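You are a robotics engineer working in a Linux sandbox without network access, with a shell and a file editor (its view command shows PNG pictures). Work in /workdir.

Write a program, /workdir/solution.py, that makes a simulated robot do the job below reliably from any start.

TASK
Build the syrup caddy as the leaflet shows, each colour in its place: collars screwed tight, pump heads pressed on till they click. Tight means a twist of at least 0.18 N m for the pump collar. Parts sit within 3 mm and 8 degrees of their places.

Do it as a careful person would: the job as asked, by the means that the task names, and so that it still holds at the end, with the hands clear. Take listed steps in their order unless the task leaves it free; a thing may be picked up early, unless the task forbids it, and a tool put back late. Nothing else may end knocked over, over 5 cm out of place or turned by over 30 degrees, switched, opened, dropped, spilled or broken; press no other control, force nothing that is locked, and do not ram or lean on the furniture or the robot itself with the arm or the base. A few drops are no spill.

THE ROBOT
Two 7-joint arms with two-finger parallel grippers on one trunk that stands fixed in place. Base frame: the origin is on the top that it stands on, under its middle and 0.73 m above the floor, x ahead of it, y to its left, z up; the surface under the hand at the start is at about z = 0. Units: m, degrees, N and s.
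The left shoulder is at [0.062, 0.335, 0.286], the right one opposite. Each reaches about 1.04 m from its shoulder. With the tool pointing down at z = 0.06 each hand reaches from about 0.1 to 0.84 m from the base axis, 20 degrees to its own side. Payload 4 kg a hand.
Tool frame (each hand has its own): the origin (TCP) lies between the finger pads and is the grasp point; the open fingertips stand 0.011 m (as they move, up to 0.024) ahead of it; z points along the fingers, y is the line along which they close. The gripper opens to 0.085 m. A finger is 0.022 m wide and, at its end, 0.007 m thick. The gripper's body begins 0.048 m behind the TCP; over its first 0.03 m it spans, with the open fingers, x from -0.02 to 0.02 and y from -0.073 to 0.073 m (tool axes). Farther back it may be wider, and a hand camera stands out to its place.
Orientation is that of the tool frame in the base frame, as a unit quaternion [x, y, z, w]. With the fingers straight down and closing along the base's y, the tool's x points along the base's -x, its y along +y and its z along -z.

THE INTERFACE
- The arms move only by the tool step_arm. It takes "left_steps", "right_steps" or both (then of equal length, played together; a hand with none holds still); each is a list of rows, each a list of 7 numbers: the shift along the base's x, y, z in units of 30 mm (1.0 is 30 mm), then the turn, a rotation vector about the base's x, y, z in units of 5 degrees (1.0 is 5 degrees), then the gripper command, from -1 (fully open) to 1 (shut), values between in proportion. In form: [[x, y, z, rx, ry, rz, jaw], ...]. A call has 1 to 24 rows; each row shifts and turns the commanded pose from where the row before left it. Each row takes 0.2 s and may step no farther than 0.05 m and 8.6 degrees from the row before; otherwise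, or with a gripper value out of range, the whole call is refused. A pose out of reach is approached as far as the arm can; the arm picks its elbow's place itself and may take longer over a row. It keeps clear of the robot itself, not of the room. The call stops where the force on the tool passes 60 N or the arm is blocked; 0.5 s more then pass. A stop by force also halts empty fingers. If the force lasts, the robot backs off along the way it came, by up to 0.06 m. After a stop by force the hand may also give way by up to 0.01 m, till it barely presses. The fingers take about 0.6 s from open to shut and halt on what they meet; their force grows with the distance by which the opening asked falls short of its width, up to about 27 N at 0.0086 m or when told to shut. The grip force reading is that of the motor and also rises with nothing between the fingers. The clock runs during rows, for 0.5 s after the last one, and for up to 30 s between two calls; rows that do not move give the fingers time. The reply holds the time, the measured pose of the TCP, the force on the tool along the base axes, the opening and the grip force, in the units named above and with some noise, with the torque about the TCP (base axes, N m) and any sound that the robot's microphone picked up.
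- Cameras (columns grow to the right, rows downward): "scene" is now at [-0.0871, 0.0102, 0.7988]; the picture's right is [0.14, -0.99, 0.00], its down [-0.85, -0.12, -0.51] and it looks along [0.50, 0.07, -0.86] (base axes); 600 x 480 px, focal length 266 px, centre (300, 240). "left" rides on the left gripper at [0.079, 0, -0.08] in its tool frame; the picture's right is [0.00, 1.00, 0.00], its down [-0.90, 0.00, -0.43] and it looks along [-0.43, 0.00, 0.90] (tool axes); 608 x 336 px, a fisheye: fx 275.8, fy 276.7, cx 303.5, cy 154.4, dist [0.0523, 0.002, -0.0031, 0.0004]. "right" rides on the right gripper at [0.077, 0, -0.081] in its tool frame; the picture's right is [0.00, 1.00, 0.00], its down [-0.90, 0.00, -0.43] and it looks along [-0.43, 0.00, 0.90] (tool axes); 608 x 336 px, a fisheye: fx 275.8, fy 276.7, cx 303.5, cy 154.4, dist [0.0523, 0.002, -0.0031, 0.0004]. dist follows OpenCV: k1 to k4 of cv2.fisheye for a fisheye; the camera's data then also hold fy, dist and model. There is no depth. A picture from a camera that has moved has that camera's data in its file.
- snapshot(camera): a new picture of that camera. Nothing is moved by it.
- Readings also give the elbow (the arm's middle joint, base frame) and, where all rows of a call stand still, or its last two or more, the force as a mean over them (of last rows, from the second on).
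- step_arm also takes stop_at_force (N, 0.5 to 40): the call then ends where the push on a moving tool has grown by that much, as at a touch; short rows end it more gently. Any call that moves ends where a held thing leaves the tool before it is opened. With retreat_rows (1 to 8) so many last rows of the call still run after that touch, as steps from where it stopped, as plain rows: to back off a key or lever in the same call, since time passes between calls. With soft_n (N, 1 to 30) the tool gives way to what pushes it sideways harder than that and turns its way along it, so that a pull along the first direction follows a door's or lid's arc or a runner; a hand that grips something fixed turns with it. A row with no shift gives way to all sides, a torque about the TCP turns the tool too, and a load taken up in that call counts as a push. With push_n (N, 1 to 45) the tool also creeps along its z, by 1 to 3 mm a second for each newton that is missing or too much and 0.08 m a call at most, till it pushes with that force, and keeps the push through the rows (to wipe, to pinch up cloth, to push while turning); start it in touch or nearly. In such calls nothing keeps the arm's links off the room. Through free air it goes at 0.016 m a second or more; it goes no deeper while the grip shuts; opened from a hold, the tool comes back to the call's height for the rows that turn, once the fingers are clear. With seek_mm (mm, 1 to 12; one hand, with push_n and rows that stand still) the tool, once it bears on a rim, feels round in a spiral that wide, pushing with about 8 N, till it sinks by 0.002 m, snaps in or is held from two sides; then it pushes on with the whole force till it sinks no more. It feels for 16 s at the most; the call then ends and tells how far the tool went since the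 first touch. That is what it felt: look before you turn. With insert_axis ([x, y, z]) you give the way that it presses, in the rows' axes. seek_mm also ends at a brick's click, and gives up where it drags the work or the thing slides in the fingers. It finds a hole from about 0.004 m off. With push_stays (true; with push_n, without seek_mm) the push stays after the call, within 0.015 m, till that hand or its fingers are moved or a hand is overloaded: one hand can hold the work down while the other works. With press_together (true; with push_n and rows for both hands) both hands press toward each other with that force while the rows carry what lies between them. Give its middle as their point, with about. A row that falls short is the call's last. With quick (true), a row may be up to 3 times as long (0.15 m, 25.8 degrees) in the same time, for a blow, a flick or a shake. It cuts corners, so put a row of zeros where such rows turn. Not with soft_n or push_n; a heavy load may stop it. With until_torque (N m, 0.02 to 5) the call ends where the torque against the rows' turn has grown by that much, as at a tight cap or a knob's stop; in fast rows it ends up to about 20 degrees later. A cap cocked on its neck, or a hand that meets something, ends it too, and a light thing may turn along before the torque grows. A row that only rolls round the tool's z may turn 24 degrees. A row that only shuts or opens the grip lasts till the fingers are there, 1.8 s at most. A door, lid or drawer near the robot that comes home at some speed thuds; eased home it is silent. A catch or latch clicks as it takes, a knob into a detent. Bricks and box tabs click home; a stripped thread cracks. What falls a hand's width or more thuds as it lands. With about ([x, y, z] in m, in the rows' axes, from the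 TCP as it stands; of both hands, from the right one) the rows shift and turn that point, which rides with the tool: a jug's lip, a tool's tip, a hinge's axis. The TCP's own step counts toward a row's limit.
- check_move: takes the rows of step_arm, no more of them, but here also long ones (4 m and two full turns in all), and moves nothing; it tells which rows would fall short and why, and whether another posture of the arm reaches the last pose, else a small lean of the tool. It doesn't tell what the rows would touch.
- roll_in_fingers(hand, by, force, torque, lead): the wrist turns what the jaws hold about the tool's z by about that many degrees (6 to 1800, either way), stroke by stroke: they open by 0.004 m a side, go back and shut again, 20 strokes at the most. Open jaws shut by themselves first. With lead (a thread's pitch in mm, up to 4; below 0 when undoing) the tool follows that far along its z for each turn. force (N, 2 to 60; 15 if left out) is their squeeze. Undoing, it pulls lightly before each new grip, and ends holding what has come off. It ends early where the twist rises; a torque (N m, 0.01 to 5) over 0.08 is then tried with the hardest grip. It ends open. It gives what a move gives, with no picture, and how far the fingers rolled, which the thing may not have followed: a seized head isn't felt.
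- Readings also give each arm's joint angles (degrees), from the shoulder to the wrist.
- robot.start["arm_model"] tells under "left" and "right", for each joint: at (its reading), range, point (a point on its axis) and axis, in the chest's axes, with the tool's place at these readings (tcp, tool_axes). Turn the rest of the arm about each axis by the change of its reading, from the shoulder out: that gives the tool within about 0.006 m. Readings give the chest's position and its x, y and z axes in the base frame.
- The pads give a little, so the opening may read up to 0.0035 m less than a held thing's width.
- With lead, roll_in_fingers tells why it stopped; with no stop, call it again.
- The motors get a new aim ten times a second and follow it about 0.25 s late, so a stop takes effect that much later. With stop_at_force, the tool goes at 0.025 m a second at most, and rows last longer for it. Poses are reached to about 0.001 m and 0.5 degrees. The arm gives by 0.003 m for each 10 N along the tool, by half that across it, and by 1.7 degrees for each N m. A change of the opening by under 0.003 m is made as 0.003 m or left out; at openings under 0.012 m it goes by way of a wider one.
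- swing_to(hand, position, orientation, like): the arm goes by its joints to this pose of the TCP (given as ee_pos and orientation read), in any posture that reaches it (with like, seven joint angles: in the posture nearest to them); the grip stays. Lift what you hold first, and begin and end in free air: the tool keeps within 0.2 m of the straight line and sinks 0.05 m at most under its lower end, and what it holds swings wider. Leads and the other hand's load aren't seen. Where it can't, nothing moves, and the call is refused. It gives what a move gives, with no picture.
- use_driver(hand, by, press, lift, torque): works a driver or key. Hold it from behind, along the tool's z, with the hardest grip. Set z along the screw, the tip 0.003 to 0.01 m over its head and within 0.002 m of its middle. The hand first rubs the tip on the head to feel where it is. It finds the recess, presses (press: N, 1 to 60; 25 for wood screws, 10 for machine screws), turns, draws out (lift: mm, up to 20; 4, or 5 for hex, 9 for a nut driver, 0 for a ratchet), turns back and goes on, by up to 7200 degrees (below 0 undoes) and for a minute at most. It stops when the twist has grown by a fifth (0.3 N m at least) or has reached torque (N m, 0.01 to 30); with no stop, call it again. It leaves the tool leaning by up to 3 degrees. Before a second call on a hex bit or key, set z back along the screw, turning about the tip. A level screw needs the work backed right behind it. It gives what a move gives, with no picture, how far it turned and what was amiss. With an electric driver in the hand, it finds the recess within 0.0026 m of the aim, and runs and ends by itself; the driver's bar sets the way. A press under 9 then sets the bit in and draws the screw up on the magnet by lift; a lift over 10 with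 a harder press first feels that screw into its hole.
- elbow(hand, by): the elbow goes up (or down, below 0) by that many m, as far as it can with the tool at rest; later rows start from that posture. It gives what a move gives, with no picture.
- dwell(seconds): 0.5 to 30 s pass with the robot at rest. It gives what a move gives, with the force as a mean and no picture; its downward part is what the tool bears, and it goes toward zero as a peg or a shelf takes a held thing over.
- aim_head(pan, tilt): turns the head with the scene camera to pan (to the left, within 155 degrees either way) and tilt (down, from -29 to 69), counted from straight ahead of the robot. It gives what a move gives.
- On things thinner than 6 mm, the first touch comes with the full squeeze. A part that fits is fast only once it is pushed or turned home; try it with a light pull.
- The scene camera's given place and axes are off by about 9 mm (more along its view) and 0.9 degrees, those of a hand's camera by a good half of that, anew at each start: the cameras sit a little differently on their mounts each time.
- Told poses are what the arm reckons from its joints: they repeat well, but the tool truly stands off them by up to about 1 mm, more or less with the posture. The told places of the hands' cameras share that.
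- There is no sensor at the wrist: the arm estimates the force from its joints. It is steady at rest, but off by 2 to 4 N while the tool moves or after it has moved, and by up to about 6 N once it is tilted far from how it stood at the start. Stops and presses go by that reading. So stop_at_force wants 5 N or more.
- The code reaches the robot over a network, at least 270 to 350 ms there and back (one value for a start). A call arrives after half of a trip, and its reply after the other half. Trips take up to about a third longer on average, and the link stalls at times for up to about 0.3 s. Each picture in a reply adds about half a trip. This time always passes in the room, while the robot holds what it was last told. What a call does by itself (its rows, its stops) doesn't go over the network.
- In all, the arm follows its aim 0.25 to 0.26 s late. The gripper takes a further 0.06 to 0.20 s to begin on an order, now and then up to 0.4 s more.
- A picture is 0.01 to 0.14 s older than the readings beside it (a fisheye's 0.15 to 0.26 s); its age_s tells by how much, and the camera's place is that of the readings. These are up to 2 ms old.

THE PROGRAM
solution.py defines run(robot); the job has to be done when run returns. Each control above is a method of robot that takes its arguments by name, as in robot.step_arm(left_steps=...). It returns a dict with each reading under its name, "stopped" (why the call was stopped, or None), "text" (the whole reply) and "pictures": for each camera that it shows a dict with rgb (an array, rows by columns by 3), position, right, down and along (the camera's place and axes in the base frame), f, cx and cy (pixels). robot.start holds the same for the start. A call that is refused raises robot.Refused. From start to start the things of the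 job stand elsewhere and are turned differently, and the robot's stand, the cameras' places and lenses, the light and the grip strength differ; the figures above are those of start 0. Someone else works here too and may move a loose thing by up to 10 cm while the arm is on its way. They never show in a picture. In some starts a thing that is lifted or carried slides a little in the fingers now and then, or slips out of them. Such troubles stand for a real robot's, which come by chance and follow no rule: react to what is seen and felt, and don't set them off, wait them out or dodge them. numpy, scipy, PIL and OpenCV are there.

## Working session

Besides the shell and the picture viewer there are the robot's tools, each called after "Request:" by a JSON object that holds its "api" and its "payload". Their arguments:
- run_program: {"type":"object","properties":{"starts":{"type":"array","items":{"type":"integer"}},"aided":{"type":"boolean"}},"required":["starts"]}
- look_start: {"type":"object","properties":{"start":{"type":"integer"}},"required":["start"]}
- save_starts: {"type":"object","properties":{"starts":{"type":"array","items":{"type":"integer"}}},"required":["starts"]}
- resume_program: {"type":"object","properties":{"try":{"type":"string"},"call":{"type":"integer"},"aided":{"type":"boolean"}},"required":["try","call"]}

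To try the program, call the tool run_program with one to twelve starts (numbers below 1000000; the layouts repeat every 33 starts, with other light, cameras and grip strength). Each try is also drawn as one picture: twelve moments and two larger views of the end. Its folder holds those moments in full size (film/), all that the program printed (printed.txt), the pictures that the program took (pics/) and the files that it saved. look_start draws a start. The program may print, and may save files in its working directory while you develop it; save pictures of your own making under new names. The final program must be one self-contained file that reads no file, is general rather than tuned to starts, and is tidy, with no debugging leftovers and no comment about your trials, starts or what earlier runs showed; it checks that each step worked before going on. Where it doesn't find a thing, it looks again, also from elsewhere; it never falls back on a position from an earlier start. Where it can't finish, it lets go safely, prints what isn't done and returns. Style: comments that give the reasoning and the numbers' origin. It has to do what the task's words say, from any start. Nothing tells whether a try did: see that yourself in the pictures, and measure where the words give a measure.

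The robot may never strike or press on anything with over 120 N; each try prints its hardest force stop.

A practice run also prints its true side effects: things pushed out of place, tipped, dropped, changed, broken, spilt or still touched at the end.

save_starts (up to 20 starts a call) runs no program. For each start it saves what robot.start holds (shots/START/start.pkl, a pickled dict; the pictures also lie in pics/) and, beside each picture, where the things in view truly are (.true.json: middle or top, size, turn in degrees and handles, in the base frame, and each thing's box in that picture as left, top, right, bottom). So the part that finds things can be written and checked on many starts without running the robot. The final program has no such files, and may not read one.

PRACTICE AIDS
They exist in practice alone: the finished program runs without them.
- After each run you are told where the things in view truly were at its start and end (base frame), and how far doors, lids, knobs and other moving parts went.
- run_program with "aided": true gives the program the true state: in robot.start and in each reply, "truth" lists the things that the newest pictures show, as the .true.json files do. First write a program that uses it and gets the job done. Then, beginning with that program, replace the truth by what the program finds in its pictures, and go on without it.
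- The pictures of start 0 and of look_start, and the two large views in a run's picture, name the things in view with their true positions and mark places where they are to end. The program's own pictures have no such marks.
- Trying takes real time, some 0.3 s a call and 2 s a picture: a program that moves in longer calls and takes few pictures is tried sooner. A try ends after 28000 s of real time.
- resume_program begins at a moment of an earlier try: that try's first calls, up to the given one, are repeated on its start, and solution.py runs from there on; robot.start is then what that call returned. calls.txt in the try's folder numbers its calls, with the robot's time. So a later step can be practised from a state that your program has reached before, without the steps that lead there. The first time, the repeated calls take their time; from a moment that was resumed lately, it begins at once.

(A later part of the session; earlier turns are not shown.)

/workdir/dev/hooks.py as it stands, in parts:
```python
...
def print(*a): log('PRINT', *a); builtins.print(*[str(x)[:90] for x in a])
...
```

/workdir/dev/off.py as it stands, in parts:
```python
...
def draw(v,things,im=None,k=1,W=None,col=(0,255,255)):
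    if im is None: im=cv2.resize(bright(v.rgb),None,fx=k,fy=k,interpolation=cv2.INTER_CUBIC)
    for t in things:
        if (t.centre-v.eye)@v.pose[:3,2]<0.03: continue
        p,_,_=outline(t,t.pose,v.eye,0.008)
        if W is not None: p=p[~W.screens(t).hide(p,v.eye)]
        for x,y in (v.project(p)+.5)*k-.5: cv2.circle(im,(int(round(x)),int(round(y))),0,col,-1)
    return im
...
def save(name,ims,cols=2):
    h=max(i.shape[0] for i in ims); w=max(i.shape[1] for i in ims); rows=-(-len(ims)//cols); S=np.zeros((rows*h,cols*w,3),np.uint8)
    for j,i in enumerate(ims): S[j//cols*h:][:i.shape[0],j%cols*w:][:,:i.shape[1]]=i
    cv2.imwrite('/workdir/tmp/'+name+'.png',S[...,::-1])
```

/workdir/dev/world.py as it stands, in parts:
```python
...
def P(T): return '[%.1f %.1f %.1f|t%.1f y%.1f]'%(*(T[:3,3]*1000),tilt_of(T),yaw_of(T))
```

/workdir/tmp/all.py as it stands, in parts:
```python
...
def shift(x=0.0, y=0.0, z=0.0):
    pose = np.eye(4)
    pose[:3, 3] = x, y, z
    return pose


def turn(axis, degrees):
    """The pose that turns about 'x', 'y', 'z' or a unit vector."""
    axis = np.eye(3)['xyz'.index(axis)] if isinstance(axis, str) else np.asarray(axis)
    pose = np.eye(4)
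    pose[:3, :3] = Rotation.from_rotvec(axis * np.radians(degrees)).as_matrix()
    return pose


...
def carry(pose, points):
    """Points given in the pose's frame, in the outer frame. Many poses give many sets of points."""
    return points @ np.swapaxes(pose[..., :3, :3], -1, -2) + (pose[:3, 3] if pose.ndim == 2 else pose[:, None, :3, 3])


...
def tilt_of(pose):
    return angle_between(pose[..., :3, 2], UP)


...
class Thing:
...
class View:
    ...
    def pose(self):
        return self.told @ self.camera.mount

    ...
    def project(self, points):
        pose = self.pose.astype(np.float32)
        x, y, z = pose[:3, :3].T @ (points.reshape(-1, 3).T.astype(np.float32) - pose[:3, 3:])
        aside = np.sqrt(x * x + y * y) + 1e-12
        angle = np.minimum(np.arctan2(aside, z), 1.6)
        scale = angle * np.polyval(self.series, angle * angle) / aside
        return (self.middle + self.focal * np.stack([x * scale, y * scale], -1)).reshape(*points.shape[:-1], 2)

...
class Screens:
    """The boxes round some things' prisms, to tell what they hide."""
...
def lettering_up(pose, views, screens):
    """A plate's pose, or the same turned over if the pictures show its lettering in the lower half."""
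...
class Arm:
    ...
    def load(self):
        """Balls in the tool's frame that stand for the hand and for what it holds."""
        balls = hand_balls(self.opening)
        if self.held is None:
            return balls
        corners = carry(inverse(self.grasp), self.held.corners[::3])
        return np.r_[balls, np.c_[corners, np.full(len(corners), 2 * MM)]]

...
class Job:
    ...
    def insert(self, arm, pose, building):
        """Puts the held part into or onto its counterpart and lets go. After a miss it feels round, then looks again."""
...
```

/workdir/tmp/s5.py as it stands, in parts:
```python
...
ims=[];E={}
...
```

```bash
cd /workdir; cat src/p6_plan.py; cat dev/hooks.py
```

```text
# ---------------------------------------------------------------------------------- choosing grasps

BACK = 0.05     # the hand comes in and leaves along its fingers over this distance
GAP = 0.014     # it opens this much wider than the part

STEEPEST = {'bottle': 32, 'pump': 90, 'collar': 47, 'head': 20, 'plate': 61}  # most lean of the hand that builds it in

# Where the pads can hold each kind: height on its axis (mm), width there (mm), turns about the axis, leans away
# from the axis, how far the fingertips reach past that place (mm), and a cost for being less firm. Where a
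# frame follows, its z stands in for the axis: a head that is hemmed in can be had by its spout or by its ends.
# A fallen plate is only 4 mm high, so the fingertips are planned to stop short of it and to feel their way on.
SQUARE, ROUND, ANY_LEAN = range(0, 360, 90), range(0, 360, 15), range(0, 181, 15)
GRIPS = {
    'bottle': [(74, 54, SQUARE, (0, 10, 20, 30, 45), 23, 0.0), (74, 54, SQUARE, (0, 10, 20, 30, 45), 10, 1.0),
               (56, 54, SQUARE, (40, 50, 60, 75, 90), 14, 0.2), (28, 50, SQUARE, (75, 90, 105, 120, 135, 180), 14, 0.4),
               (97, 27.5, ROUND, (0, 10, 20, 30), 5, 1.5)],
    'pump': [(114, 12, ROUND, (0, 15, 30), 10, 0.0), (116, 12, ROUND, (45, 60, 75), 5, 0.2), (82, 20, ROUND, (90, 110, 130), 6, 0.4)],
    'collar': [(12, 36, ROUND, (0, 15, 30), 8, 0.0), (11, 36, ROUND, (0, 20, 35, 45, 60, 90, 120, 140, 160, 180), 2, 0.6)],
    'head': [(17, 28, ROUND, (0, 15, 30), 11, 0.0), (17, 28, ROUND, (0, 20, 35, 50, 70, 90, 110, 130), 4, 0.8),
             (6, 21.5, ROUND, (180, 160), 4, 0.3), (0, 21.5, ROUND, (90, 105, 120, 140), 6, 0.5),
             (0, 5.5, (0, 180), ANY_LEAN, 2, 2.0, shift(0.028, 0, 0.017) @ turn('x', 90)),
             (17, 7, (0, 180), ANY_LEAN, 3, 3.0, shift(0.028)),
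             (0, 23, (0, 180), ANY_LEAN, 4, 2.0, shift(z=0.0115) @ turn('x', 90))],
    'plate': [(26, 46, (90, 270), (0, 20, 25, 30, 35, 42, 50, 60), 8, 0.0), (28, 4, (0, 180), (0, 30), 10, 0.5),
              (10, 46, (90, 270), (90,), -1, 1.2), (18, 46, (90, 270), (90,), -1, 1.0),
              (18, 46, (90, 270), (70, 110), -5, 2.0), (18, 46, (90, 270), (50, 130), -9, 2.5),
              (10, 46, (90, 270), (140, 160, 180), 8, 1.0),
              *[(0, 36, (90, 270), leans, bite, cost, shift(z=0.018) @ turn('y', 90))
                for leans, bite, cost in (((90,), -1, 1.5), ((70, 110), -5, 2.5), ((50, 130), -9, 3.0), ((0, 25, 155, 180), 0, 2.0))]],
}


@dataclass(eq=False)
class Grasp:
    pose: np.ndarray    # of the tool, in the part's frame
    width: float
    cost: float = 0.0
    style: tuple = ()   # grasps of one style are alike but for the part's symmetry
    feel: float = 0.0   # how far the fingertips go on from there, unless they touch


@functools.cache
def grasps_of(kind):
    """All grasps in which nothing but the pads touches the part."""
    part, grasps = Thing(kind, pose=shift()), []
    for row, (height, width, turns, leans, bite, cost, *frame) in enumerate(GRIPS[kind]):
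        shut, opened = hand_balls(width * MM), hand_balls(width * MM + GAP)
        fingertip = shut[:PAD_BALLS, 2].max() + 3 * MM
        for yaw, lean in itertools.product(turns, sorted({way * lean % 360 for lean in leans for way in (1, -1)})):
            pose = (frame[0] if frame else shift()) @ tool_pose(0, 0, height * MM, yaw, lean) @ shift(z=bite * MM - fingertip)
            gaps = [part.distance(carry(pose, balls[:, :3])) - balls[:, 3] for balls in (shut, opened)]
            if gaps[0][:PAD_BALLS].min() > -MM and gaps[0][PAD_BALLS:].min() > 0 and gaps[1].min() > 3 * MM:
                # A spout that points aside hides behind a finger, and from 45 degrees on the finger brushes it.
                aside = np.sin(np.radians(yaw)) ** 2 * (kind == 'head')
                awkward = 0.6 * aside + 1.5 * (aside > 0.4 and height > 13)
                style = row, lean, yaw % (360 // SYMMETRY[kind])
                grasps.append(Grasp(pose, width * MM, cost + awkward, style, (6 - bite) * MM * (bite < 0)))
    return grasps


def spins(pose, count):
    return np.array([pose @ turn('z', 360 * k / count) for k in range(count)])


def ball_gap(a, b):
    return (norm(a[:, None, :3] - b[None, :, :3]) - a[:, None, 3] - b[None, :, 3]).min()


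class Planner:
    """Rates the ways to take a part and to get rid of it again. Costs are about 1 for each thing that is awkward."""

    def __init__(self, world, arms):
        self.world, self.arms = world, arms
        self.failed = []    # tool poses at which something went wrong
        self.bold = False   # whether to plan without a reserve, as nothing was found with it

    def rate(self, arm, part, tools, widths, measured=False):
        """The cost of coming to each tool pose with the part between the fingers; infinite where it can't be done.

        Plans keep 3 mm and 6 degrees in reserve, most of which may be used up once the part has been measured.
        """
        least, least_room = (0.5 * MM, 2) if measured or self.bold or arm.held is part else (3 * MM, 6)
        joints, room = arm.chain.solve(tools)
        tilt = 180 - tilt_of(tools)
        costs = np.full(len(tools), np.inf)
        obstacles = [thing for thing in self.world.things if thing is not part] + arm.other.parked
        for width in set(widths):
            rows = np.flatnonzero((widths == width) & (room > least_room) & (tilt < 80))
            gaps = np.full(len(tools), 0.05)
            shut, opened = hand_balls(width), hand_balls(width + GAP)
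            below = (part.corners[:, 2].max() if part.kind in ('bottle', 'pump') else 0.03)
            stops = [(0, 0, shut), (0, 0, opened), (0.4, 0, opened), (1, 0, opened), (1, 0.4, opened), (1, 1, opened),
                     (0, 0.15, shut), (0, 0.4, shut), (0, 1, shut)]
            for back, up, balls in stops:
                if not len(rows):
                    break
                poses = tools[rows] @ shift(z=-back * BACK)
                lift = (self.world.skyline(part) + (0.02 if back else below - 0.01) - poses[:, 2, 3]).clip(0)
                poses = moved(poses, np.outer(up * lift, UP))
                there, spare = arm.chain.solve(poses)
                room[rows] = np.where(np.abs(there - joints[rows]).max(1) < 1.4, np.minimum(room[rows], spare), -90)
                everything = np.concatenate([carry_balls(poses, balls), arm.chain.balls(there)[1]], 1)
                gaps[rows] = np.minimum(gaps[rows], self.world.clearance(everything, obstacles))
                rows = rows[(gaps[rows] > least) & (room[rows] > least_room)]
            costs[rows] = ((tilt / 35) ** 2 + 1.5 * ramp(gaps, 9 * MM, 3 * MM) ** 2 + 0.3 * ramp(gaps, 0.03, 0.0)
                           + ramp(room, 25, 5) ** 2 + 0.1 * np.abs(joints - arm.joints).max(1))[rows]
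        for pose in self.failed:
            costs += 1.5 * (norm(tools[:, :3, 3] - pose[:3, 3]) < 0.02) * (np.abs(tools - pose).max((1, 2)) < 0.4)
        return costs

    def picks(self, arm, part, pose):
        """For each style, the best grasp of the part at that pose, with its cost."""
        grasps, best = grasps_of(part.kind), {}
        costs = self.rate(arm, part, pose @ np.array([grasp.pose for grasp in grasps]), np.array([grasp.width for grasp in grasps]))
        for cost, grasp in sorted(zip(costs, grasps), key=lambda rated: rated[0]):
            if np.isfinite(cost):
                best.setdefault(grasp.style, (cost + grasp.cost, grasp))
        return list(best.values())

    def places(self, arm, part, grasps, poses):
        """For each grasp, the cost of the best of these poses for the part, and that pose."""
        tools = poses[None] @ np.array([grasp.pose for grasp in grasps]).reshape(-1, 1, 4, 4)
        widths = np.repeat([grasp.width for grasp in grasps], len(poses))
        costs = self.rate(arm, part, tools.reshape(-1, 4, 4), widths).reshape(len(grasps), len(poses))
        return [(row.min(), poses[row.argmin()]) for row in costs]

    def direct(self, arm, part, grasps):
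        """For each grasp, the cost of building the part in with it and the pose that the part then takes."""
        goals = spins(self.world.caddy.pose @ part.seat, SYMMETRY[part.kind])
        steepest = STEEPEST[part.kind] + 5 * (arm.held is part)
        return [(cost if 180 - tilt_of(grasp.pose) <= steepest else np.inf, pose)
                for grasp, (cost, pose) in zip(grasps, self.places(arm, part, grasps, goals))]

    def onward(self, part, pose):
        """The least cost of taking the part from a pose straight to its place."""
        costs = [np.inf]
        for arm in self.arms:
            picks = self.picks(arm, part, pose)
            if picks:
                ends = self.direct(arm, part, [grasp for _, grasp in picks])
                costs += [first + second for (first, _), (second, _) in zip(picks, ends)]
        return min(costs)

    def stages(self, part):
        """Where the part can wait upright for a new grasp: in an empty holder, or on a free spot in the middle."""
        if part.kind in HOLDERS:
            return [spins(foot, SYMMETRY[part.kind]) for foot in self.world.empty_holders(part)]
        return [spins(shift(*spot), 12) for spot in self.free_spots(part)]

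    def free_spots(self, part):
        """A few level spots on the top that are far from everything else."""
        spots = grid(np.arange(0.15, 0.5, 0.02), np.arange(-0.3, 0.31, 0.02), [0.0]).reshape(-1, 3)
        floor = self.world.floor_at(spots[:, None] + Prism(0, 0, 100).corners)
        space = np.min([thing.distance(spots + 0.02 * UP) for thing in self.world.things if thing is not part], 0)
        worth = np.where((np.ptp(floor, axis=1) == 0) & (space > 0.05), space.clip(None, 0.08) * 3 - norm(spots - (0.25, 0, 0)), -9)
        chosen = []
        while len(chosen) < 4 and worth.max() > -9:
            best = worth.argmax()
            chosen.append(spots[best] + floor[best, 0] * UP)
            worth[norm(spots - spots[best]) < 0.07] = -9
        return chosen

    def to_be_rid(self, arm):
        """A tool pose for leaving the held part on a free spot in any way: the one from which it falls least."""
        part, load = arm.held, arm.load()
        turned = np.array([tool_pose(0, 0, 0, yaw, pitch) for yaw in range(0, 360, 30) for pitch in range(-60, 61, 15)])
        balls, corners = carry_balls(turned, load), carry(turned @ inverse(arm.grasp), part.corners)
        heights = 4 * MM - (balls[..., 2] - balls[..., 3]).min(1)
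        falls = heights + corners[..., 2].mean(1)
        tools = np.concatenate([moved(turned, spot + np.outer(heights, UP)) for spot in self.free_spots(part)] or [turned])
        costs = self.rate(arm, part, tools, np.full(len(tools), arm.width)) + np.resize(falls, len(tools)) / (5 * MM)
        if costs.min() == np.inf:
            raise Trouble(f'there is no place to leave the {part}')
        return tools[costs.argmin()]

    def staged(self, arm, part, grasps, known):
        """For each grasp, the cost of getting the part to its place by way of a stage, and its pose on that stage."""
        best = [(np.inf, None)] * len(grasps)
        for number, poses in enumerate(self.stages(part)):
            ends = self.places(arm, part, grasps, poses)
            if min(cost for cost, _ in ends) < np.inf:
                if number not in known:
                    known[number] = self.onward(part, poses[0])
                best = [min(old, (cost + known[number] + 1.5 + 0.2 * number, pose), key=lambda end: end[0]) for old, (cost, pose) in zip(best, ends)]
        return best

    def cleared(self, arm, part, grasps):
        """For each grasp, the cost of laying the part down in the open, where more grasps reach it, and its pose there."""
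        poses = []
        for spot, (up, _) in itertools.product(self.free_spots(part)[:2], RESTS[part.kind]):
            rest = resting(up) @ shift(*-part.middle)
            rest = moved(rest, -carry(rest, part.corners)[:, 2].min() * UP)
            poses += [shift(*spot) @ turn('z', yaw) @ rest for yaw in range(0, 360, 30) if norm((spot - part.centre)[:2]) > 0.03]
        return [(cost + 15, pose) for cost, pose in self.places(arm, part, grasps, np.array(poses))] if poses else []

    def handed(self, arm, part, grasps):
        """For each grasp, the cost of passing the part to the other hand, and the grasp that it can take it with."""
        takes = [grasp for grasp in grasps_of(part.kind) if 180 - tilt_of(grasp.pose) <= STEEPEST[part.kind]]
        styles = {grasp.style: grasp for grasp in takes}
        ends = dict(zip(styles, (cost for cost, _ in self.direct(arm.other, part, list(styles.values())))))
        takes.sort(key=lambda take: take.cost + min(ends[take.style], 4))

        def sweep(grasp):
            """The fingers as they shut, and as they come in open."""
            shut, opened = (hand_balls(width)[:FINGER_BALLS] for width in (grasp.width, grasp.width + GAP))
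            poses = np.array([grasp.pose @ shift(z=-back) for back in (0, 0.01, 0.025)])
            return carry_balls(grasp.pose[None], shut)[0], carry_balls(poses, opened).reshape(-1, 4)

        found = []
        for give in grasps:
            holding, leaving = sweep(give)
            best = (np.inf, None)
            for take in takes:
                cost = 4 + take.cost + min(ends[take.style], 4)
                if cost >= best[0]:
                    break
                if angle_between(give.pose[:3, 2], take.pose[:3, 2]) > 85:
                    taking, coming = sweep(take)
                    gap = min(ball_gap(holding, np.r_[taking, coming]), ball_gap(taking, leaving))
                    if gap > MM:
                        best = min(best, (cost + ramp(gap, 4 * MM, MM), take), key=lambda end: end[0])
            found.append(best)
        return found

    def best(self, part, choices, afresh=False):
        """From (arm, cost so far, grasp) choices, the cheapest (arm, grasp, way on, its target); plain ways come first."""
        known, plans = {}, []
        ways = (('build', self.direct, 3.5), ('stage', functools.partial(self.staged, known=known), 10),
                ('pass', self.handed, 20), ('clear', self.cleared, 0))
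        for way, ends_of, good_enough in ways[1:2] if afresh else ways:
            for arm in self.arms:
                own = sorted(((cost, grasp) for who, cost, grasp in choices if who is arm), key=lambda rated: rated[0])
                own = own if way == 'build' else own[:16]
                if own:
                    ends = ends_of(arm, part, [grasp for _, grasp in own])
                    plans += [(first + second, arm, grasp, way, target) for (first, grasp), (second, target) in zip(own, ends)]
            plan = min(plans, key=lambda plan: plan[0], default=(np.inf,))
            if plan[0] < good_enough:
                break
        if not np.isfinite(plan[0]):
            raise NoWay(f'no way was found to get the {part} to its place')
        return plan[1:]

    def to_pick(self, part):
        return self.best(part, [(arm, *rated) for arm in self.arms for rated in self.picks(arm, part, part.pose)])

    def to_go_on(self, arm, afresh=False):
        """The way on with the held part and its target; `afresh` asks for a stage, to get a new grasp."""
        return self.best(arm.held, [(arm, 0.0, Grasp(arm.grasp, arm.width))], afresh)[2:]

    def meeting(self, giver, take):
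        """A pose for the part in the air at which both arms are at ease and far from each other."""
        poses = np.tile(shift(0.36, 0, 0.36), (3000, 1, 1))
        poses[:, :3, :3] = Rotation.random(len(poses), random_state=0).as_matrix()
        ease, postures = 0, []
        for arm, grasp in ((giver, giver.grasp), (giver.other, take.pose)):
            (joints, room), (_, spare) = (arm.chain.solve(poses @ grasp @ shift(z=-back)) for back in (0, 1.5 * BACK))
            ease = ease + np.where(np.minimum(room, spare) > 8, np.minimum(room, spare).clip(None, 30) / 30 - arm.side * (poses @ grasp)[:, 1, 2], -99)
            postures.append(joints)
        for k in np.argsort(-ease)[:20]:
            balls = [arm.chain.balls(joints[k:k + 1])[1] for arm, joints in zip((giver, giver.other), postures)]
            if ease[k] > -50 and ball_gap(balls[0][0], balls[1][0]) > 0.05 and self.world.clearance(np.concatenate(balls, 1), self.world.things)[0] > 0.03:
                return poses[k]
        raise Trouble('the hands have no place to meet')


# ---- development hooks (not part of the final program) ----
import builtins, pickle, time, traceback, sys, os
cv2.setNumThreads(1)
_log = open('log.txt', 'w'); _J = []; _truths = []; _truth = {}
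def log(*a): builtins.print('%6.1f %5.0f' % (_J[0].arms[0].readings['time'] if _J else 0, time.process_time()), *a, file=_log, flush=True)
def print(*a): log('PRINT', *a); builtins.print(*[str(x)[:90] for x in a])
def P(T): return '[%.1f %.1f %.1f|t%.1f y%.1f]' % (*(T[:3, 3] * 1000), tilt_of(T), yaw_of(T))
def _f(x):
    if isinstance(x, np.ndarray): return P(x) if x.shape == (4, 4) else str(np.round(x, 4)) if x.size < 8 else '<arr>'
    if isinstance(x, dict): return ' | '.join(l for l in x.get('text', '').split('\n') if not l.startswith(('left_', 'right_', 'time', 'chest', 'head pan')))[:330]
    if isinstance(x, Arm): return x.name
    if isinstance(x, Thing): return str(x)
    if isinstance(x, View): return 'v%d' % x.number
    if isinstance(x, Grasp): return 'G%s' % (x.style,)
    if isinstance(x, (tuple, list)): return '(' + ' '.join(_f(y) for y in x[:6]) + ')'
    if isinstance(x, float): return '%.4g' % x
    return str(x)
def _wrap(cls, name, after=None, enter=False):
    old = getattr(cls, name)
    def new(self, *a, **k):
        if enter: log('>', name, _f(a))
        try: r = old(self, *a, **k)
        except Trouble as e: log('!', name, _f(a), e); raise
        if not enter or after: log('=', name, _f(a), '->', _f(r), after(self, r, *a) if after else '')
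        return r
    setattr(cls, name, new)
_NAMES = {'bottle': 'bottle', 'pump': 'syrup pump', 'collar': 'collar', 'head': 'pump head', 'plate': 'name plate', 'caddy': 'caddy'}
def _err(t):
    c = [x for x in _truth.get('t') or [] if _NAMES[t.kind] in x['name'] and (t.kind not in ('bottle', 'plate') or t.colour in x['name'])]
    if t.pose is None: return 'none'
    if not c: return P(t.pose)
    m = carry(t.pose, np.array([.013, 0, .0115])) if t.kind == 'head' else t.centre
    x = min(c, key=lambda x: norm(m - x['centre']))
    return '%s ERR%s true t%s y%s' % (P(t.pose), ((m - x['centre']) * 1000).round(1), x['tilt'], x['yaw'])
_call = Arm.call; _n = [0]
def call(self, control, **k):
    try: return _call(self, control, **k)
    finally:
        r = self.readings; h = self.name; _n[0] += 1
        log('  ', _n[0], control, h[0], {a: (len(b) if 'steps' in a else b) for a, b in k.items() if a not in ('hand', 'position', 'orientation', 'like')}, P(self.tool), 'F', r[h + '_contact_force'], 'w', r[h + '_grip_width'],
            'q', np.round(r[h + '_joint angles']).astype(int).tolist(), r.get('stopped') or '', *[(a, r.pop(a)) for a in ('heard', 'fingers rolled', 'strokes') if a in r])
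Arm.call = call
class _Spy:
    def __init__(s, r): s._r = r
    def __getattr__(s, a): return getattr(s._r, a)
    def snapshot(s, **k):
        r = s._r.snapshot(**k); _n[0] += 1; t = r.get('truth'); _truth['t'] = t['things'] if isinstance(t, dict) else t; _truths.append(_truth['t']); return r
_fit = fit
def fit(thing, pose, views, *a, **k):
    r = _fit(thing, pose, views, *a, **k)
    if len(views) == 1 and not _quiet and sys._getframe(1).f_code.co_name in ('confirm', 'measure_held', 'measure_seat', 'check', 'tighten', 'review'): _note('fit', thing, views[0], pose, r, a[1:])
    return r
def _note(w, thing, v, pose, r, a): log('    ' + w, thing, _f(v), P(pose), '->', P(r[0]), 'share %.2f' % r[1]); _fits.append((v.number, thing.kind, thing.colour, pose, r[0], r[1], a))
_search = search; _quiet = []
def search(thing, pose, view, *a):
    _quiet.append(1); r = _search(thing, pose, view, *a); _quiet.pop()
    if len(a) < 4: _note('search', thing, view, pose, r, a[1:])
    return r
_fits = []
_wrap(Job, 'recognise', lambda s, r, t, *_: _err(t)); _wrap(Job, 'confirm', lambda s, r, t, v: _err(t))
_wrap(Job, 'measure_held', lambda s, r, a: _err(a.held) + ' inhand ' + P(inverse(a.grasp))); _wrap(Job, 'measure_seat', lambda s, r, p, v: 'caddy ' + _err(s.world.caddy))
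_wrap(Job, 'lower', lambda s, r, a, p, *_: 'high %.1f' % ((a.held.pose - p)[2, 3] * 1000)); _wrap(Arm, 'feel_in', lambda s, r, *_: ''); _wrap(Planner, 'to_pick'); _wrap(Planner, 'to_go_on'); _wrap(Job, 'check', lambda s, r, p, v: _err(p))
for _m in ('find', 'look_at', 'survey', 'build_in', 'set_down', 'hand_over', 'tighten', 'insert', 'press_head', 'get_rid', 'review', 'aim_spout'): _wrap(Job, _m, enter=True)
_init = Job.__init__
def init(self, robot): _init(self, robot); _J.append(self)
Job.__init__ = init
_cks = []
def _state(j):
    w = j.world
    T = [(t.kind, t.colour, t.pose, None if t.kind in SHAPES else [p.__dict__ for p in t.shape], t.seat, t.built, t.fast, t.sure, t.since, j.parts.index(t) if t in j.parts else -1) for t in w.things]
    return dict(call=_n[0], time=j.arms[0].readings['time'], things=T, walls=w.walls, order=w.order, n=len(w.views), jaws=[a.jaw for a in j.arms],
                readings={k: v for k, v in j.arms[0].readings.items() if k not in ('pictures', 'truth')})
_bi = Job.build_in
def build_in(self, part):
    if all(a.held is None for a in self.arms): _cks.append(_state(self)); log('CK', len(_cks) - 1, 'call', _n[0])
    return _bi(self, part)
Job.build_in = build_in
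def restore(j, D, k):
    c = D['cks'][k]; w = j.world; w.things[:] = []; parts = {}
    for kind, colour, pose, shape, seat, built, fast, sure, since, i in c['things']:
        if shape:
            prisms = [Prism.__new__(Prism) for _ in shape]
            for p, d in zip(prisms, shape): p.__dict__ = d
        t = Thing(kind, colour, pose, prisms if shape else None, seat, built, fast, sure, since); w.things.append(t)
        if i >= 0: parts[i] = t
        if kind in ('caddy', 'leaflet'): setattr(w, kind, t)
    j.parts = [parts[i] for i in sorted(parts)]; w.walls, w.order, w.floor, w.bumps = c['walls'], c['order'], D['floor'], D['bumps']
    j.arms[0].readings.update(c['readings']); _n[0] = c['call']
    for a, jaw, d in zip(j.arms, c['jaws'], (D['views'][0], D['views'][len(SURVEY)])): a.jaw, a.camera.mount, a.camera.white = jaw, d['mount'], d['white']
    for i, d in enumerate(D['views'][:c['n']]):
        v = View.__new__(View); v.__dict__.update({k: d[k] for k in ('rgb', 'tool', 'opening', 'focal', 'middle', 'series', 'told')}, number=i, _clear=None, _masks={})
        v.camera = j.arms[not np.array_equal(d['mount'], j.arms[0].camera.mount)].camera; w.views.append(v); _truths.append(D['truths'][i])
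RESUME = None
def dump():
    w = _J[0].world
    V = [dict(rgb=v.rgb, tool=v.tool, opening=v.opening, focal=v.focal, middle=v.middle, series=v.series, told=v.told, mount=v.camera.mount, white=v.camera.white) for v in w.views]
    pickle.dump(dict(views=V, fits=_fits, truths=_truths, things=[(t.kind, t.colour, t.pose) for t in w.things], walls=w.walls, floor=w.floor, bumps=w.bumps, cks=_cks), open('dump.pkl', 'wb'))
_run = run
def run(robot):
    spy = _Spy(robot)
    if RESUME:
        D = pickle.load(open('/workdir/runs/%s/dump.pkl' % RESUME[0], 'rb')); spy.start = D['cks'][RESUME[1]]['readings']
        Job.learn_room = lambda j: restore(j, D, RESUME[1])
    try: _run(spy)
    except Exception: log(traceback.format_exc()); builtins.print('CRASH', traceback.format_exc()[-300:])
    finally: log('end'); dump()
_wrap(Job, 'sticks')
```

```bash
cd /workdir; cat src/p5_arm.py src/p1_things.py
```

```text
# ---------------------------------------------------------------------------------------- the arms

class Chain:
    """An arm's kinematics, in radians. Its joints turn about z and y by turns when it points straight up."""

    def __init__(self, model, chest):
        self.at = np.radians(model['at'])
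        self.limits = np.radians(model['range']).T
        self.points, self.axes = carry(chest, np.array(model['point'])), unit(np.array(model['axis']) @ chest[:3, :3].T)
        tool = shift(*model['tcp'])
        tool[:3, :3] = Rotation.from_matrix(np.transpose(model['tool_axes'])).as_matrix()
        self.tool = chest @ tool
        (self.raised,), (points,), (axes,) = self.forward(np.zeros((1, 7)))
        self.shoulder, self.signs = points[1], np.rint(axes.sum(1))
        self.lengths = np.diff(np.r_[points[1::2, 2], self.raised[2, 3]])      # upper arm, forearm, wrist to TCP

    def forward(self, joints):
        """For rows of joint angles: the tool's poses, and a point on each joint's axis with that axis."""
        pose, points, axes = np.tile(np.eye(4), (len(joints), 1, 1)), [], []
        for point, axis, angles in zip(self.points, self.axes, (joints - self.at).T):
            points.append(pose[:, :3, :3] @ point + pose[:, :3, 3])
            axes.append(pose[:, :3, :3] @ axis)
            pose[:, :3, :3] = pose[:, :3, :3] @ Rotation.from_rotvec(angles[:, None] * axis).as_matrix()
            pose[:, :3, 3] = points[-1] - pose[:, :3, :3] @ point
        return pose @ self.tool, np.stack(points, 1), np.stack(axes, 1)

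    def solve(self, tools):
        """Joint angles for tool poses, with the elbow on top, and by how many degrees they stay within their range."""
        upper, fore, hand = self.lengths
        x, y, z = (tools[:, :3, 3] - hand * tools[:, :3, 2] - self.shoulder).T
        bend = np.arccos(np.clip((x * x + y * y + z * z - upper ** 2 - fore ** 2) / (2 * upper * fore), -1, 1))
        pan, lift = np.arctan2(y, x), np.arctan2(np.hypot(x, y), z) - np.arctan2(fore * np.sin(bend), upper + fore * np.cos(bend))
        forearm = Rotation.from_euler('ZY', np.c_[pan, lift + bend]).as_matrix()
        wrist = np.swapaxes(forearm, 1, 2) @ tools[:, :3, :3] @ self.raised[:3, :3].T
        way = np.where(wrist[:, 0, 2] < -0.4 * np.abs(wrist[:, 1, 2]), -1, 1)   # keeps the forearm's roll small
        joints = self.signs * np.c_[pan, lift, 0 * pan, bend, np.arctan2(way * wrist[:, 1, 2], way * wrist[:, 0, 2]),
                                    way * np.arccos(wrist[:, 2, 2].clip(-1, 1)), np.arctan2(way * wrist[:, 2, 1], -way * wrist[:, 2, 0])]
        for _ in range(4):      # the links' small sideways offsets are left to Newton's method
            reached, points, axes = self.forward(joints)
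            error = np.c_[tools[:, :3, 3] - reached[:, :3, 3],
                          cross(reached[:, :3, :3].swapaxes(1, 2), tools[:, :3, :3].swapaxes(1, 2)).sum(1) / 2]
            rates = np.concatenate([cross(axes, reached[:, None, :3, 3] - points), axes], 2)
            rates[:, 2] = 0
            joints = joints + (rates @ np.linalg.solve(rates.swapaxes(1, 2) @ rates + 1e-5 * np.eye(6), error[..., None]))[..., 0]
        # The robot shifts its elbow when a joint nears an end; a straight wrist or elbow makes it swing too.
        room = np.c_[joints - self.limits[0], self.limits[1] - joints, np.abs(joints[:, [3, 5]]) - 0.15].min(1)
        return joints, np.where(norm(error) < MM, np.degrees(room), -90)

    def balls(self, joints):
        """The tool's poses, and balls that fill the arm from the middle of the upper arm to the hand."""
        tools, points, _ = self.forward(joints)
        knots = [points[:, 2], points[:, 3], points[:, 5], tools[:, :3, 3] - 0.18 * tools[:, :3, 2]]
        centres = np.concatenate([np.linspace(a, b, count, axis=1) for a, b, count in zip(knots, knots[1:], (4, 8, 4))], 1)
        return tools, np.concatenate([centres, np.full((*centres.shape[:2], 1), 0.05)], 2)


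def carry_balls(poses, balls):
    return np.concatenate([carry(poses, balls[..., :3]), np.broadcast_to(balls[..., 3:], (len(poses), balls.shape[-2], 1))], 2)


def rod(start, end, width):
    """An obstacle in the shape of a round bar; the width is in mm."""
    return Thing('robot', pose=shift(*start) @ inverse(resting(end - start)),
                 shape=[Prism(-width / 2, norm(end - start) / MM + width / 2, width)])


class Arm:
    """One arm with its hand and camera, and the calls that move it."""

    def __init__(self, name, robot, readings, world):
        self.name, self.robot, self.readings, self.world = name, robot, readings, world
        chest = shift(*readings['chest position'])
        chest[:3, :3] = np.transpose(readings['chest axes'])
        self.chain = Chain(readings['arm_model'][name], chest)
        self.side = np.sign(self.chain.shoulder[1])
        self.park = tool_pose(0.35, 0.31 * self.side, 0.66, 180, -35)      # so high that the other arm can work under it
        self.parked = self.outline(self.chain.solve(self.park[None])[0][0])
        self.camera = Camera()
        self.other = None
        self.jaw = -1.0
        self.held = self.grasp = self.width = None      # the part in the hand, the tool's pose in its frame, its width
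        self.mishaps = 0                                # how often something went wrong with this grasp

    @property
    def tool(self):
        pose = shift(*self.readings[f'{self.name}_ee_pos'])
        pose[:3, :3] = Rotation.from_quat(self.readings[f'{self.name}_orientation']).as_matrix()
        return pose

    @property
    def joints(self):
        return np.radians(self.readings[f'{self.name}_joint angles'])

    @property
    def opening(self):
        return self.readings[f'{self.name}_grip_width']

    def outline(self, joints):
        """The arm and hand in a posture, as obstacles for the other arm."""
        (tool,), (points,), _ = self.chain.forward(joints[None])
        hand = Thing('robot', pose=tool, shape=[Prism(-90, 24, 44, 150), Prism(-180, -75, 160, 100, x=20)])
        knots = [points[1], points[3], points[5], tool[:3, 3] - 0.18 * tool[:3, 2]]
        return [rod(a, b, 105) for a, b in zip(knots, knots[1:])] + [hand]

    def load(self):
        """Balls in the tool's frame that stand for the hand and for what it holds."""
        balls = hand_balls(self.opening)
        if self.held is None:
            return balls
        corners = carry(inverse(self.grasp), self.held.corners[::3])
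        return np.r_[balls, np.c_[corners, np.full(len(corners), 2 * MM)]]

    def call(self, control, **arguments):
        """Runs a control and keeps its readings. Raises if the part in the hand got lost meanwhile."""
        try:
            reply = getattr(self.robot, control)(**arguments)
        except self.robot.Refused as refusal:
            raise Trouble(f'{control} was refused: {refusal}') from None
        self.readings.update(reply)
        if self.held is not None:
            part = self.held
            part.pose = self.tool @ inverse(self.grasp)
            if self.opening < 0.15 * self.width or 'left the' in (reply['stopped'] or ''):
                self.held, part.sure, part.since = None, False, len(self.world.views)
                raise Trouble(f'the {part} slipped out of the fingers')
            if self.opening < self.width - 5 * MM:
                self.width = self.opening
                raise Trouble(f'the {part} slid to a narrower place in the fingers')
        return reply

    def rows(self, target, step):
        start = self.tool
        move = target[:3, 3] - start[:3, 3]
        spin = Rotation.from_matrix(target[:3, :3] @ start[:3, :3].T).as_rotvec(degrees=True)
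        count = int(max(norm(move) / step, norm(spin) / 6)) + 1
        return [np.r_[move / count / 0.03, spin / count / 5, self.jaw].tolist()] * count

    def line(self, target, step=0.04, **options):
        """Moves the tool in a straight line, `step` a row. Returns the last reply."""
        rows = self.rows(target, step)
        for first in range(0, len(rows), 24):
            reply = self.call('step_arm', **{f'{self.name}_steps': rows[first:first + 24]}, **options)
            if reply['stopped']:
                break
        return reply

    def go(self, target, within=0.5 * MM, **options):
        """A straight move that has to arrive. Rows count from the last aim, so a second try takes out what is left."""
        for _ in range(3):
            if norm(target[:3, 3] - self.tool[:3, 3]) < within and np.abs(target - self.tool).max() < max(0.006, 5 * within):
                return
            stopped = self.line(target, **options)['stopped']
            if stopped:
                raise Trouble(f'the {self.name} hand was stopped: {stopped}')
        if norm(target[:3, 3] - self.tool[:3, 3]) > within + 2 * MM:
            raise Trouble(f"the {self.name} hand doesn't get to its place")

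    def grip(self, opening):
        self.jaw = float(np.clip(1 - 2 * opening / 0.085, -1, 1))
        self.call('step_arm', **{f'{self.name}_steps': [[0, 0, 0, 0, 0, 0, self.jaw]]})

    def make_ready(self, opening):
        """Sets the fingers for the next grasp. Before they narrow, they are lifted from whatever they let go."""
        if opening < self.opening - 2 * MM:
            self.rise()
        self.grip(opening)

    def feel_in(self, force, spiral):
        """Feels in a spiral so many mm wide for the hole that the held part has missed, and pushes it in."""
        return self.call('step_arm', **{f'{self.name}_steps': [[0, 0, 0, 0, 0, 0, self.jaw]] * 2},
                         push_n=force, seek_mm=spiral, insert_axis=[0, 0, -1])

    def swing(self, joints):
        (tool,), _, _ = self.chain.forward(joints[None])
        stopped = self.call('swing_to', hand=self.name, position=tool[:3, 3].tolist(), like=np.degrees(joints).tolist(),
                            orientation=Rotation.from_matrix(tool[:3, :3]).as_quat().tolist())['stopped']
        if stopped:
            raise Trouble(f'the {self.name} arm was stopped: {stopped}')

    def sweep(self, start, end, obstacles):
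        """How far the arm and its load keep from everything along a swing; nothing where the tool would sag."""
        joints = np.linspace(start, end, int(np.degrees(np.abs(end - start).max()) / 3) + 3)
        tools, links = self.chain.balls(joints)
        sag = min(tools[0, 2, 3], tools[-1, 2, 3]) - tools[:, 2, 3].min()
        gaps = self.world.clearance(np.concatenate([links, carry_balls(tools, self.load())], 1), obstacles)
        return gaps if sag < 0.04 else gaps - 1

    def travel(self, target):
        """Swings the tool to a pose in free air, by way of another posture if the direct way is barred.

        The way keeps 20 mm from everything, or at least nearly as far as its two ends are.
        """
        (end,), (room,) = self.chain.solve(target[None])
        if room < 0:
            raise Trouble(f"the {self.name} arm can't reach there")
        if np.degrees(np.abs(end - self.joints).max()) < 1:
            return
        obstacles = [thing for thing in self.world.things if thing is not self.held] + self.other.outline(self.other.joints)
        random, refusals = np.random.default_rng(0), 0
        for spread in np.r_[0, np.linspace(0.1, 0.8, 200)]:
            start = self.joints
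            via = (start + end) / 2 + spread * random.normal(size=7) * (1, 0.7, 0, 0.7, 0.3, 0.5, 1)
            legs = [end] if spread == 0 else [via.clip(self.chain.limits[0] + 0.1, self.chain.limits[1] - 0.1), end]
            gaps = np.concatenate([self.sweep(a, b, obstacles) for a, b in zip([start] + legs, legs)])
            if gaps.min() > max(-0.5, min(0.02, gaps[0] - 2 * MM, gaps[-1] - 2 * MM)):
                try:
                    for joints in legs:
                        self.swing(joints)
                    return
                except Trouble as trouble:
                    refusals += 1
                    if 'refused' not in str(trouble) or refusals > 4:
                        raise
        raise Trouble(f'no free way for the {self.name} arm')

    def raised(self, tools, balls=None):
        """The tool's poses lifted till the hand and its load pass over all that stands on the top."""
        balls = carry_balls(tools.reshape(-1, 4, 4), self.load() if balls is None else balls)
        lift = (self.world.skyline(self.held) - (balls[..., 2] - balls[..., 3]).min(1)).clip(0)
        return moved(tools, np.outer(lift, UP).reshape(tools.shape[:-2] + (3,)))

    def rise(self):
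        self.go(self.raised(self.tool), within=10 * MM)

    def rest(self):
        if np.abs(self.tool - self.park).max() > 0.03:
            self.rise()
            self.travel(self.park)

    def look(self):
        """Takes a picture. A fisheye's picture is up to 0.26 s old, less than the pause that ends each move."""
        picture = self.robot.snapshot(camera=self.name)['pictures'][self.name]
        view = View(len(self.world.views), picture, self.camera, self.tool, self.opening)
        self.world.views.append(view)
        return view


# ------------------------------------------------------------------------------------------ things
# All sizes were measured in the hand cameras' pictures and with the fingers. A part's frame has its
# origin under the middle of its foot and z up, as it stands in the finished caddy.

COLOURS = ('lime', 'mango', 'ginger')
PITCH = 88                      # mm from socket to socket
SOCKET_Y, SLOT_Y = 16, -40      # mm from the caddy's middle; x runs to the right as seen from the slots
BOARD = 9 * MM                  # the boards' thickness

SHAPES = {
    'bottle': [Prism(0, 75.5, 50.5, 50.5, 7.5), Prism(75.5, 89, 50.5, 50.5, 7.5, top=(27, 27, 13.5)), Prism(89, 106, 27.5)],
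    'pump': [Prism(0, 59, 6), Prism(59, 69, 6, top=(20, 20, 10)), Prism(69, 96, 20), Prism(96, 99, 28),
             Prism(99, 128, 12), Prism(128, 138, 8)],
    'collar': [Prism(0, 21, 36)],
    'head': [Prism(0, 13, 21.5), Prism(13, 21, 28), Prism(21, 23, 28, top=(24.5, 24.5, 12.25)), Prism(14.5, 20, 30, 7, x=25)],
    'plate': [Prism(0, 36, 46, 4)],
    'caddy': [Prism(0, 12, 270, 110)]
             + [Prism(12, 45, 56.5, 56.5, 2, x=k * PITCH, y=SOCKET_Y) for k in (-1, 0, 1)]
             + [Prism(12, 22, 52.5, 10.5, 2, x=k * PITCH, y=SLOT_Y) for k in (-1, 0, 1)],
    'stem': [Prism(104, 128, 12), Prism(128, 138, 8)],      # what shows of a pump above its collar
    'tube': [Prism(0, 92, 25)],
    'stand': [Prism(0, 10, 54, 12)],
}

# Edges that show within a thing's outline, such as mouths and labels: flat prisms, each with the way that it faces.
RIMS = {
    'bottle': [(Prism(106, 106, 27.5), UP), (Prism(106, 106, 22), UP)]
              + [(Prism(42, 69.5, 37 * abs(y), 37 * abs(x), x=25 * x, y=25 * y), (x, y, 0)) for x, y in ((1, 0), (0, 1), (-1, 0), (0, -1))],
    'pump': [(Prism(99, 99, 28), UP)],
    'stem': [(Prism(138, 138, 8), UP)],
    'collar': [(Prism(21, 21, 36), UP), (Prism(21, 21, 14), UP), (Prism(0, 0, 36), -UP), (Prism(0, 0, 30), -UP)],
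    'head': [(Prism(23, 23, 24.5), UP), (Prism(0, 0, 21.5), -UP), (Prism(0, 0, 9), -UP)],
    'plate': [(Prism(36, 36, 46, 4), UP)],
    'caddy': [(Prism(12, 12, 270, 110), UP)]
             + [(Prism(45, 45, 54, 54, x=k * PITCH, y=SOCKET_Y), UP) for k in (-1, 0, 1)]
             + [(Prism(22, 22, 50, 8, x=k * PITCH, y=SLOT_Y), UP) for k in (-1, 0, 1)],
}

SYMMETRY = {'bottle': 4, 'pump': 24, 'collar': 24, 'head': 1, 'plate': 2}   # round parts are tried every 15 degrees
HOLDERS = {'pump': 'tube', 'plate': 'stand'}    # what these parts stand in at the start

# Each part's foot in the finished caddy, in mm over the top. A collar first rests 9 mm higher, on its thread.
SEATS = {'bottle': 13, 'pump': 23, 'collar': 106, 'head': 151, 'plate': 13}


def seat_of(kind, place):
    """A part's pose in the caddy's frame at the left (0), middle or right place. Spouts point over the slots."""
    spot = shift((place - 1) * PITCH * MM, (SLOT_Y if kind == 'plate' else SOCKET_Y) * MM, SEATS[kind] * MM)
    return spot @ turn('z', -90 if kind == 'head' else 0)


def in_holder(part, pose):
    """Pumps and plates stand only where a tube, stand or slot holds them up."""
    return part.kind in HOLDERS and tilt_of(pose) < 20


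@dataclass(eq=False)
class Thing:
    kind: str
    colour: str = ''
    pose: np.ndarray = None
    shape: list = field(default=None, repr=False)
    seat: np.ndarray = None     # its place, as a pose in the caddy's frame
    built: bool = False
    fast: bool = False          # screwed tight or snapped on
    sure: bool = False          # whether its pose can be relied on
    since: int = 0              # the number of the first picture that shows it where it is now
    found: int = -99            # how many pictures had been taken when it was last searched for and found

    def __post_init__(self):
        self.shape = self.shape or SHAPES[self.kind]
        self.corners = np.concatenate([prism.corners for prism in self.shape])
        self.middle = UP * (self.corners[:, 2].min() + self.corners[:, 2].max()) / 2
        self.reach = norm(self.corners - self.middle).max()

    def __str__(self):
        return f'{self.colour} {self.kind}'

    @property
    def centre(self):
        return carry(self.pose, self.middle)

    def placed(self, pose):
        """A stand-in for this thing at another pose."""
        return Thing(self.kind, self.colour, pose, self.shape)

    def distance(self, points):
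        local = carry(inverse(self.pose), points)
        return np.min([prism.distance(local) for prism in self.shape], 0)


PAD_BALLS, FINGER_BALLS = 30, 78    # so many of the hand's balls, counted from the first, are its pads and its fingers


def hand_balls(opening):
    """Balls (x, y, z, radius in the tool frame) that fill the hand.

    Each finger is a parallel linkage of 57.5 mm, so its pad moves ahead by 13 mm as it shuts.
    """
    face = opening / 2 / MM
    joint = -77.5 + np.sqrt(57.5 ** 2 - (face - 5.7) ** 2)
    knuckle = np.array([55.5 + 6.6 * face / 42.5, -64 - 24 * face / 42.5])

    def link(start, end, count, across, radius):
        return [(x, side * y, z, radius) for y, z in np.linspace(start, end, count) for x in across for side in (1, -1)]

    balls = link((face + 3.75, joint + 10), (face + 3.75, joint + 41.5), 5, (-8, 0, 8), 3.9)
    balls += link((face + 9, joint + 15), (face + 24, joint - 5), 3, (-7, 7), 7)
    balls += link((face + 25.5, joint - 14), knuckle, 3, (-8, 8), 7.5)
    balls += link((face + 7.5, joint), (18, -70), 4, (-13, 0, 13), 7)
    balls += link((10, -80), (46, -85), 3, (0,), 21)
    balls += [(0, 0, z, 40) for z in (-115, -145)]                                 # the gripper's housing
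    balls += [(81, 0, -95, 20), (55, 0, -112, 18)]                                 # camera and bracket
    balls += link((11, -100), (11, -112), 2, (-43,), 18)                           # a box opposite the camera
    balls += link((0, -154), (26, -154), 2, (52,), 28)                             # the wrist's camera housing
    return np.array(balls) * MM
```

```bash
cd /workdir; cat tmp/two.sh; cat tmp/s5.py; cat > tmp/t1.py <<'E'
import sys; sys.path.insert(0,'/workdir/dev')
from world import *
import re
# lettering test: all confirm/check fits of plates in the 016 runs (single views) should not flip
bad=0;n=0
for run in sorted(os.listdir('/workdir/runs')):
    if not run.startswith('016'): continue
    D=load(run)
    for f in D['fits']:
        if f[1]=='plate' and f[5]>.3:
            v=D['V'][f[0]]; pose=f[4]
            q=lettering_up(pose,[v],Screens([])); n+=1
            fl=pose@shift(z=.036)@turn('y',180)
            q2=lettering_up(fl,[v],Screens([]))
            if q is not pose or tilt_of(pose)>45: print(run,f[0],P(pose),'flip' if q is not pose else 'keep','| reversed:', 'corrected' if q2 is not fl else 'stays')
print(n)
E
OMP_NUM_THREADS=1 python3 tmp/t1.py
```

```text
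export OMP_NUM_THREADS=1 OPENBLAS_NUM_THREADS=1
python3 $1 0 1 2 4 5 6 8 11 > tmp/o1 2>&1 & python3 $1 12 13 15 20 24 27 29 30 > tmp/o2 2>&1; wait; cat tmp/o1 tmp/o2
import sys; sys.path.insert(0,'/workdir/dev')
from off import *
ims=[];E={}
for n in [int(a) for a in sys.argv[1:]] or sorted(RUNS):
    V,sp=views_of(n); W=World(); W.views=V; t=time.time()
    W.read_leaflet(sp); W.map_room()
    c=Thing('caddy','metal'); c.pose,sh=W.find_caddy(c,V); W.things.append(c); t=time.time()
    parts=[Thing('bottle',k) for k in COLOURS]+[Thing('pump','white') for k in COLOURS]+[Thing('head',k) for k in COLOURS]+[Thing('plate',k) for k in COLOURS]+[Thing('collar','black') for k in COLOURS]
    out=[]
    for p in parts:
        p.pose,sh=W.find_part(p,V)
        if p.pose is None: out.append(f'{p} NONE'); continue
        W.things.append(p)
        if p.kind=='pump': W.things.append(Thing('tube','grey',p.pose.copy()))
        if p.kind=='plate': W.things.append(Thing('stand','black',p.pose.copy()))
        e,dy,ti,tt=err(p,ALLT[n]); E.setdefault(p.kind,[]).append(np.r_[e,dy,ti-tt,sh])
        if norm(e)>5.5 or abs(dy)>8 or abs(ti-tt)>10:
            out.append(f'{p} e{e.round(0)} dy{dy:.0f} tilt {ti:.0f}/{tt} sh{sh:.2f}')
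            for v in W.best_views(p,p.centre,V,2): im=crop(v,p,W,k=3,r=35) if p.kind!='bottle' else crop(v,p,W,k=1,r=105); cv2.putText(im,f'{n} {p}',(2,12),0,.45,(255,255,0)); ims.append(im)
    print(n,round(time.time()-t,1),' | '.join(out))
for k in E: A=np.array(E[k]); print(k,'med',np.median(A,0).round(2),'mad',np.median(abs(A-np.median(A,0)),0).round(2),'min share',np.sort(A[:,5])[:4].round(2))

016_start22 133 [221.7 -0.8 2.8|t89.9 y89.4] keep | reversed: corrected
016_start22 133 [221.6 -0.7 2.7|t89.9 y89.3] keep | reversed: corrected
016_start22 138 [222.0 1.5 2.7|t91.9 y87.5] keep | reversed: corrected
016_start22 138 [222.2 1.6 1.9|t90.2 y87.4] keep | reversed: corrected
016_start22 139 [223.9 2.0 200.3|t89.4 y88.1] keep | reversed: corrected
016_start22 140 [360.2 -1.7 359.7|t55.0 y13.7] keep | reversed: corrected
016_start22 141 [364.4 3.1 357.8|t55.1 y10.4] keep | reversed: stays
016_start22 146 [342.7 -350.0 12.2|t91.0 y94.5] flip | reversed: stays
016_start22 146 [342.6 -350.0 11.9|t90.2 y94.4] flip | reversed: stays
016_start22 154 [429.0 -465.2 4.1|t92.9 y3.3] flip | reversed: stays
016_start22 154 [429.1 -465.4 3.3|t90.3 y3.3] flip | reversed: stays
016_start22 159 [447.6 -462.5 3.2|t90.9 y4.1] flip | reversed: stays
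016_start22 159 [447.5 -462.5 3.1|t90.1 y4.3] flip | reversed: stays
016_start22 164 [449.6 -465.0 3.3|t92.6 y4.1] flip | reversed: stays
016_start22 164 [449.5 -464.5 2.5|t90.2 y4.2] flip | reversed: stays
016_start22 169 [457.0 -463.5 3.4|t91.1 y4.3] flip | reversed: stays
016_start22 169 [457.0 -463.3 3.0|t90.2 y4.2] flip | reversed: stays
016_start42 129 [203.8 79.9 2.9|t90.8 y90.4] keep | reversed: corrected
016_start42 129 [203.5 79.8 2.3|t90.2 y90.6] keep | reversed: corrected
016_start42 130 [199.1 79.8 201.1|t92.3 y89.5] keep | reversed: corrected
016_start42 131 [361.2 -0.1 357.8|t49.1 y-177.7] keep | reversed: corrected
176
```

```bash
cd /workdir; cat > tmp/t1.py <<'E'
import sys; sys.path.insert(0,'/workdir/dev')
from world import *
D=load('016_start22'); ims=[]
for k in (133,146,154):
    f=[f for f in D['fits'] if f[1]=='plate' and f[0]==k][-1]; v=D['V'][k]; q=lettering_up(f[4],[v],Screens([]))
    t=Thing('plate',f[2],q); im=draw(v,[t],k=3)
    x,y=np.rint(v.project(carry(q,np.array([0,0,.036])))*3).astype(int); cv2.circle(im,(x,y),4,(255,0,255),-1)
    x,y=np.rint(v.project(t.centre)*3).astype(int); ims.append(np.ascontiguousarray(im[y-150:y+150,x-150:x+150]))
save('a',ims,3)
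E
OMP_NUM_THREADS=1 python3 tmp/t1.py; time sh tmp/two.sh tmp/s5.py
```

```text
Traceback (most recent call last):
  File "/workdir/tmp/s5.py", line 11, in <module>
    p.pose,sh=W.find_part(p,V)
              ~~~~~~~~~~~^^^^^
  File "/workdir/tmp/all.py", line 898, in find_part
    pose, share = method(part, spot, views)
                  ~~~~~~^^^^^^^^^^^^^^^^^^^
  File "/workdir/tmp/all.py", line 861, in fit_at
    return self.steadiest(part, self.best_fit(part, starts, views, FREE), views, (pose, share))
           ~~~~~~~~~~~~~~^^^^^^^^^^^^^^^^^^^^^^^^^^^^^^^^^^^^^^^^^^^^^^^^^^^^^^^^^^^^^^^^^^^^^^
  File "/workdir/tmp/all.py", line 882, in steadiest
    level = settled(part, pose, self.levels(corners))
                                ~~~~~~~~~~~^^^^^^^^^
  File "/workdir/tmp/all.py", line 738, in levels
    if self.caddy.distance(points * (1, 1, 0) + 6 * MM * UP).min() < 0:
       ^^^^^^^^^^^^^^^^^^^
AttributeError: 'NoneType' object has no attribute 'distance'
Traceback (most recent call last):
  File "/workdir/tmp/s5.py", line 11, in <module>
    p.pose,sh=W.find_part(p,V)
              ~~~~~~~~~~~^^^^^
  File "/workdir/tmp/all.py", line 898, in find_part
    pose, share = method(part, spot, views)
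                  ~~~~~~^^^^^^^^^^^^^^^^^^^
  File "/workdir/tmp/all.py", line 861, in fit_at
    return self.steadiest(part, self.best_fit(part, starts, views, FREE), views, (pose, share))
           ~~~~~~~~~~~~~~^^^^^^^^^^^^^^^^^^^^^^^^^^^^^^^^^^^^^^^^^^^^^^^^^^^^^^^^^^^^^^^^^^^^^^
  File "/workdir/tmp/all.py", line 882, in steadiest
    level = settled(part, pose, self.levels(corners))
                                ~~~~~~~~~~~^^^^^^^^^
  File "/workdir/tmp/all.py", line 738, in levels
    if self.caddy.distance(points * (1, 1, 0) + 6 * MM * UP).min() < 0:
       ^^^^^^^^^^^^^^^^^^^
AttributeError: 'NoneType' object has no attribute 'distance'
real	0m8.145s
user	0m13.888s
sys	0m1.873s
```

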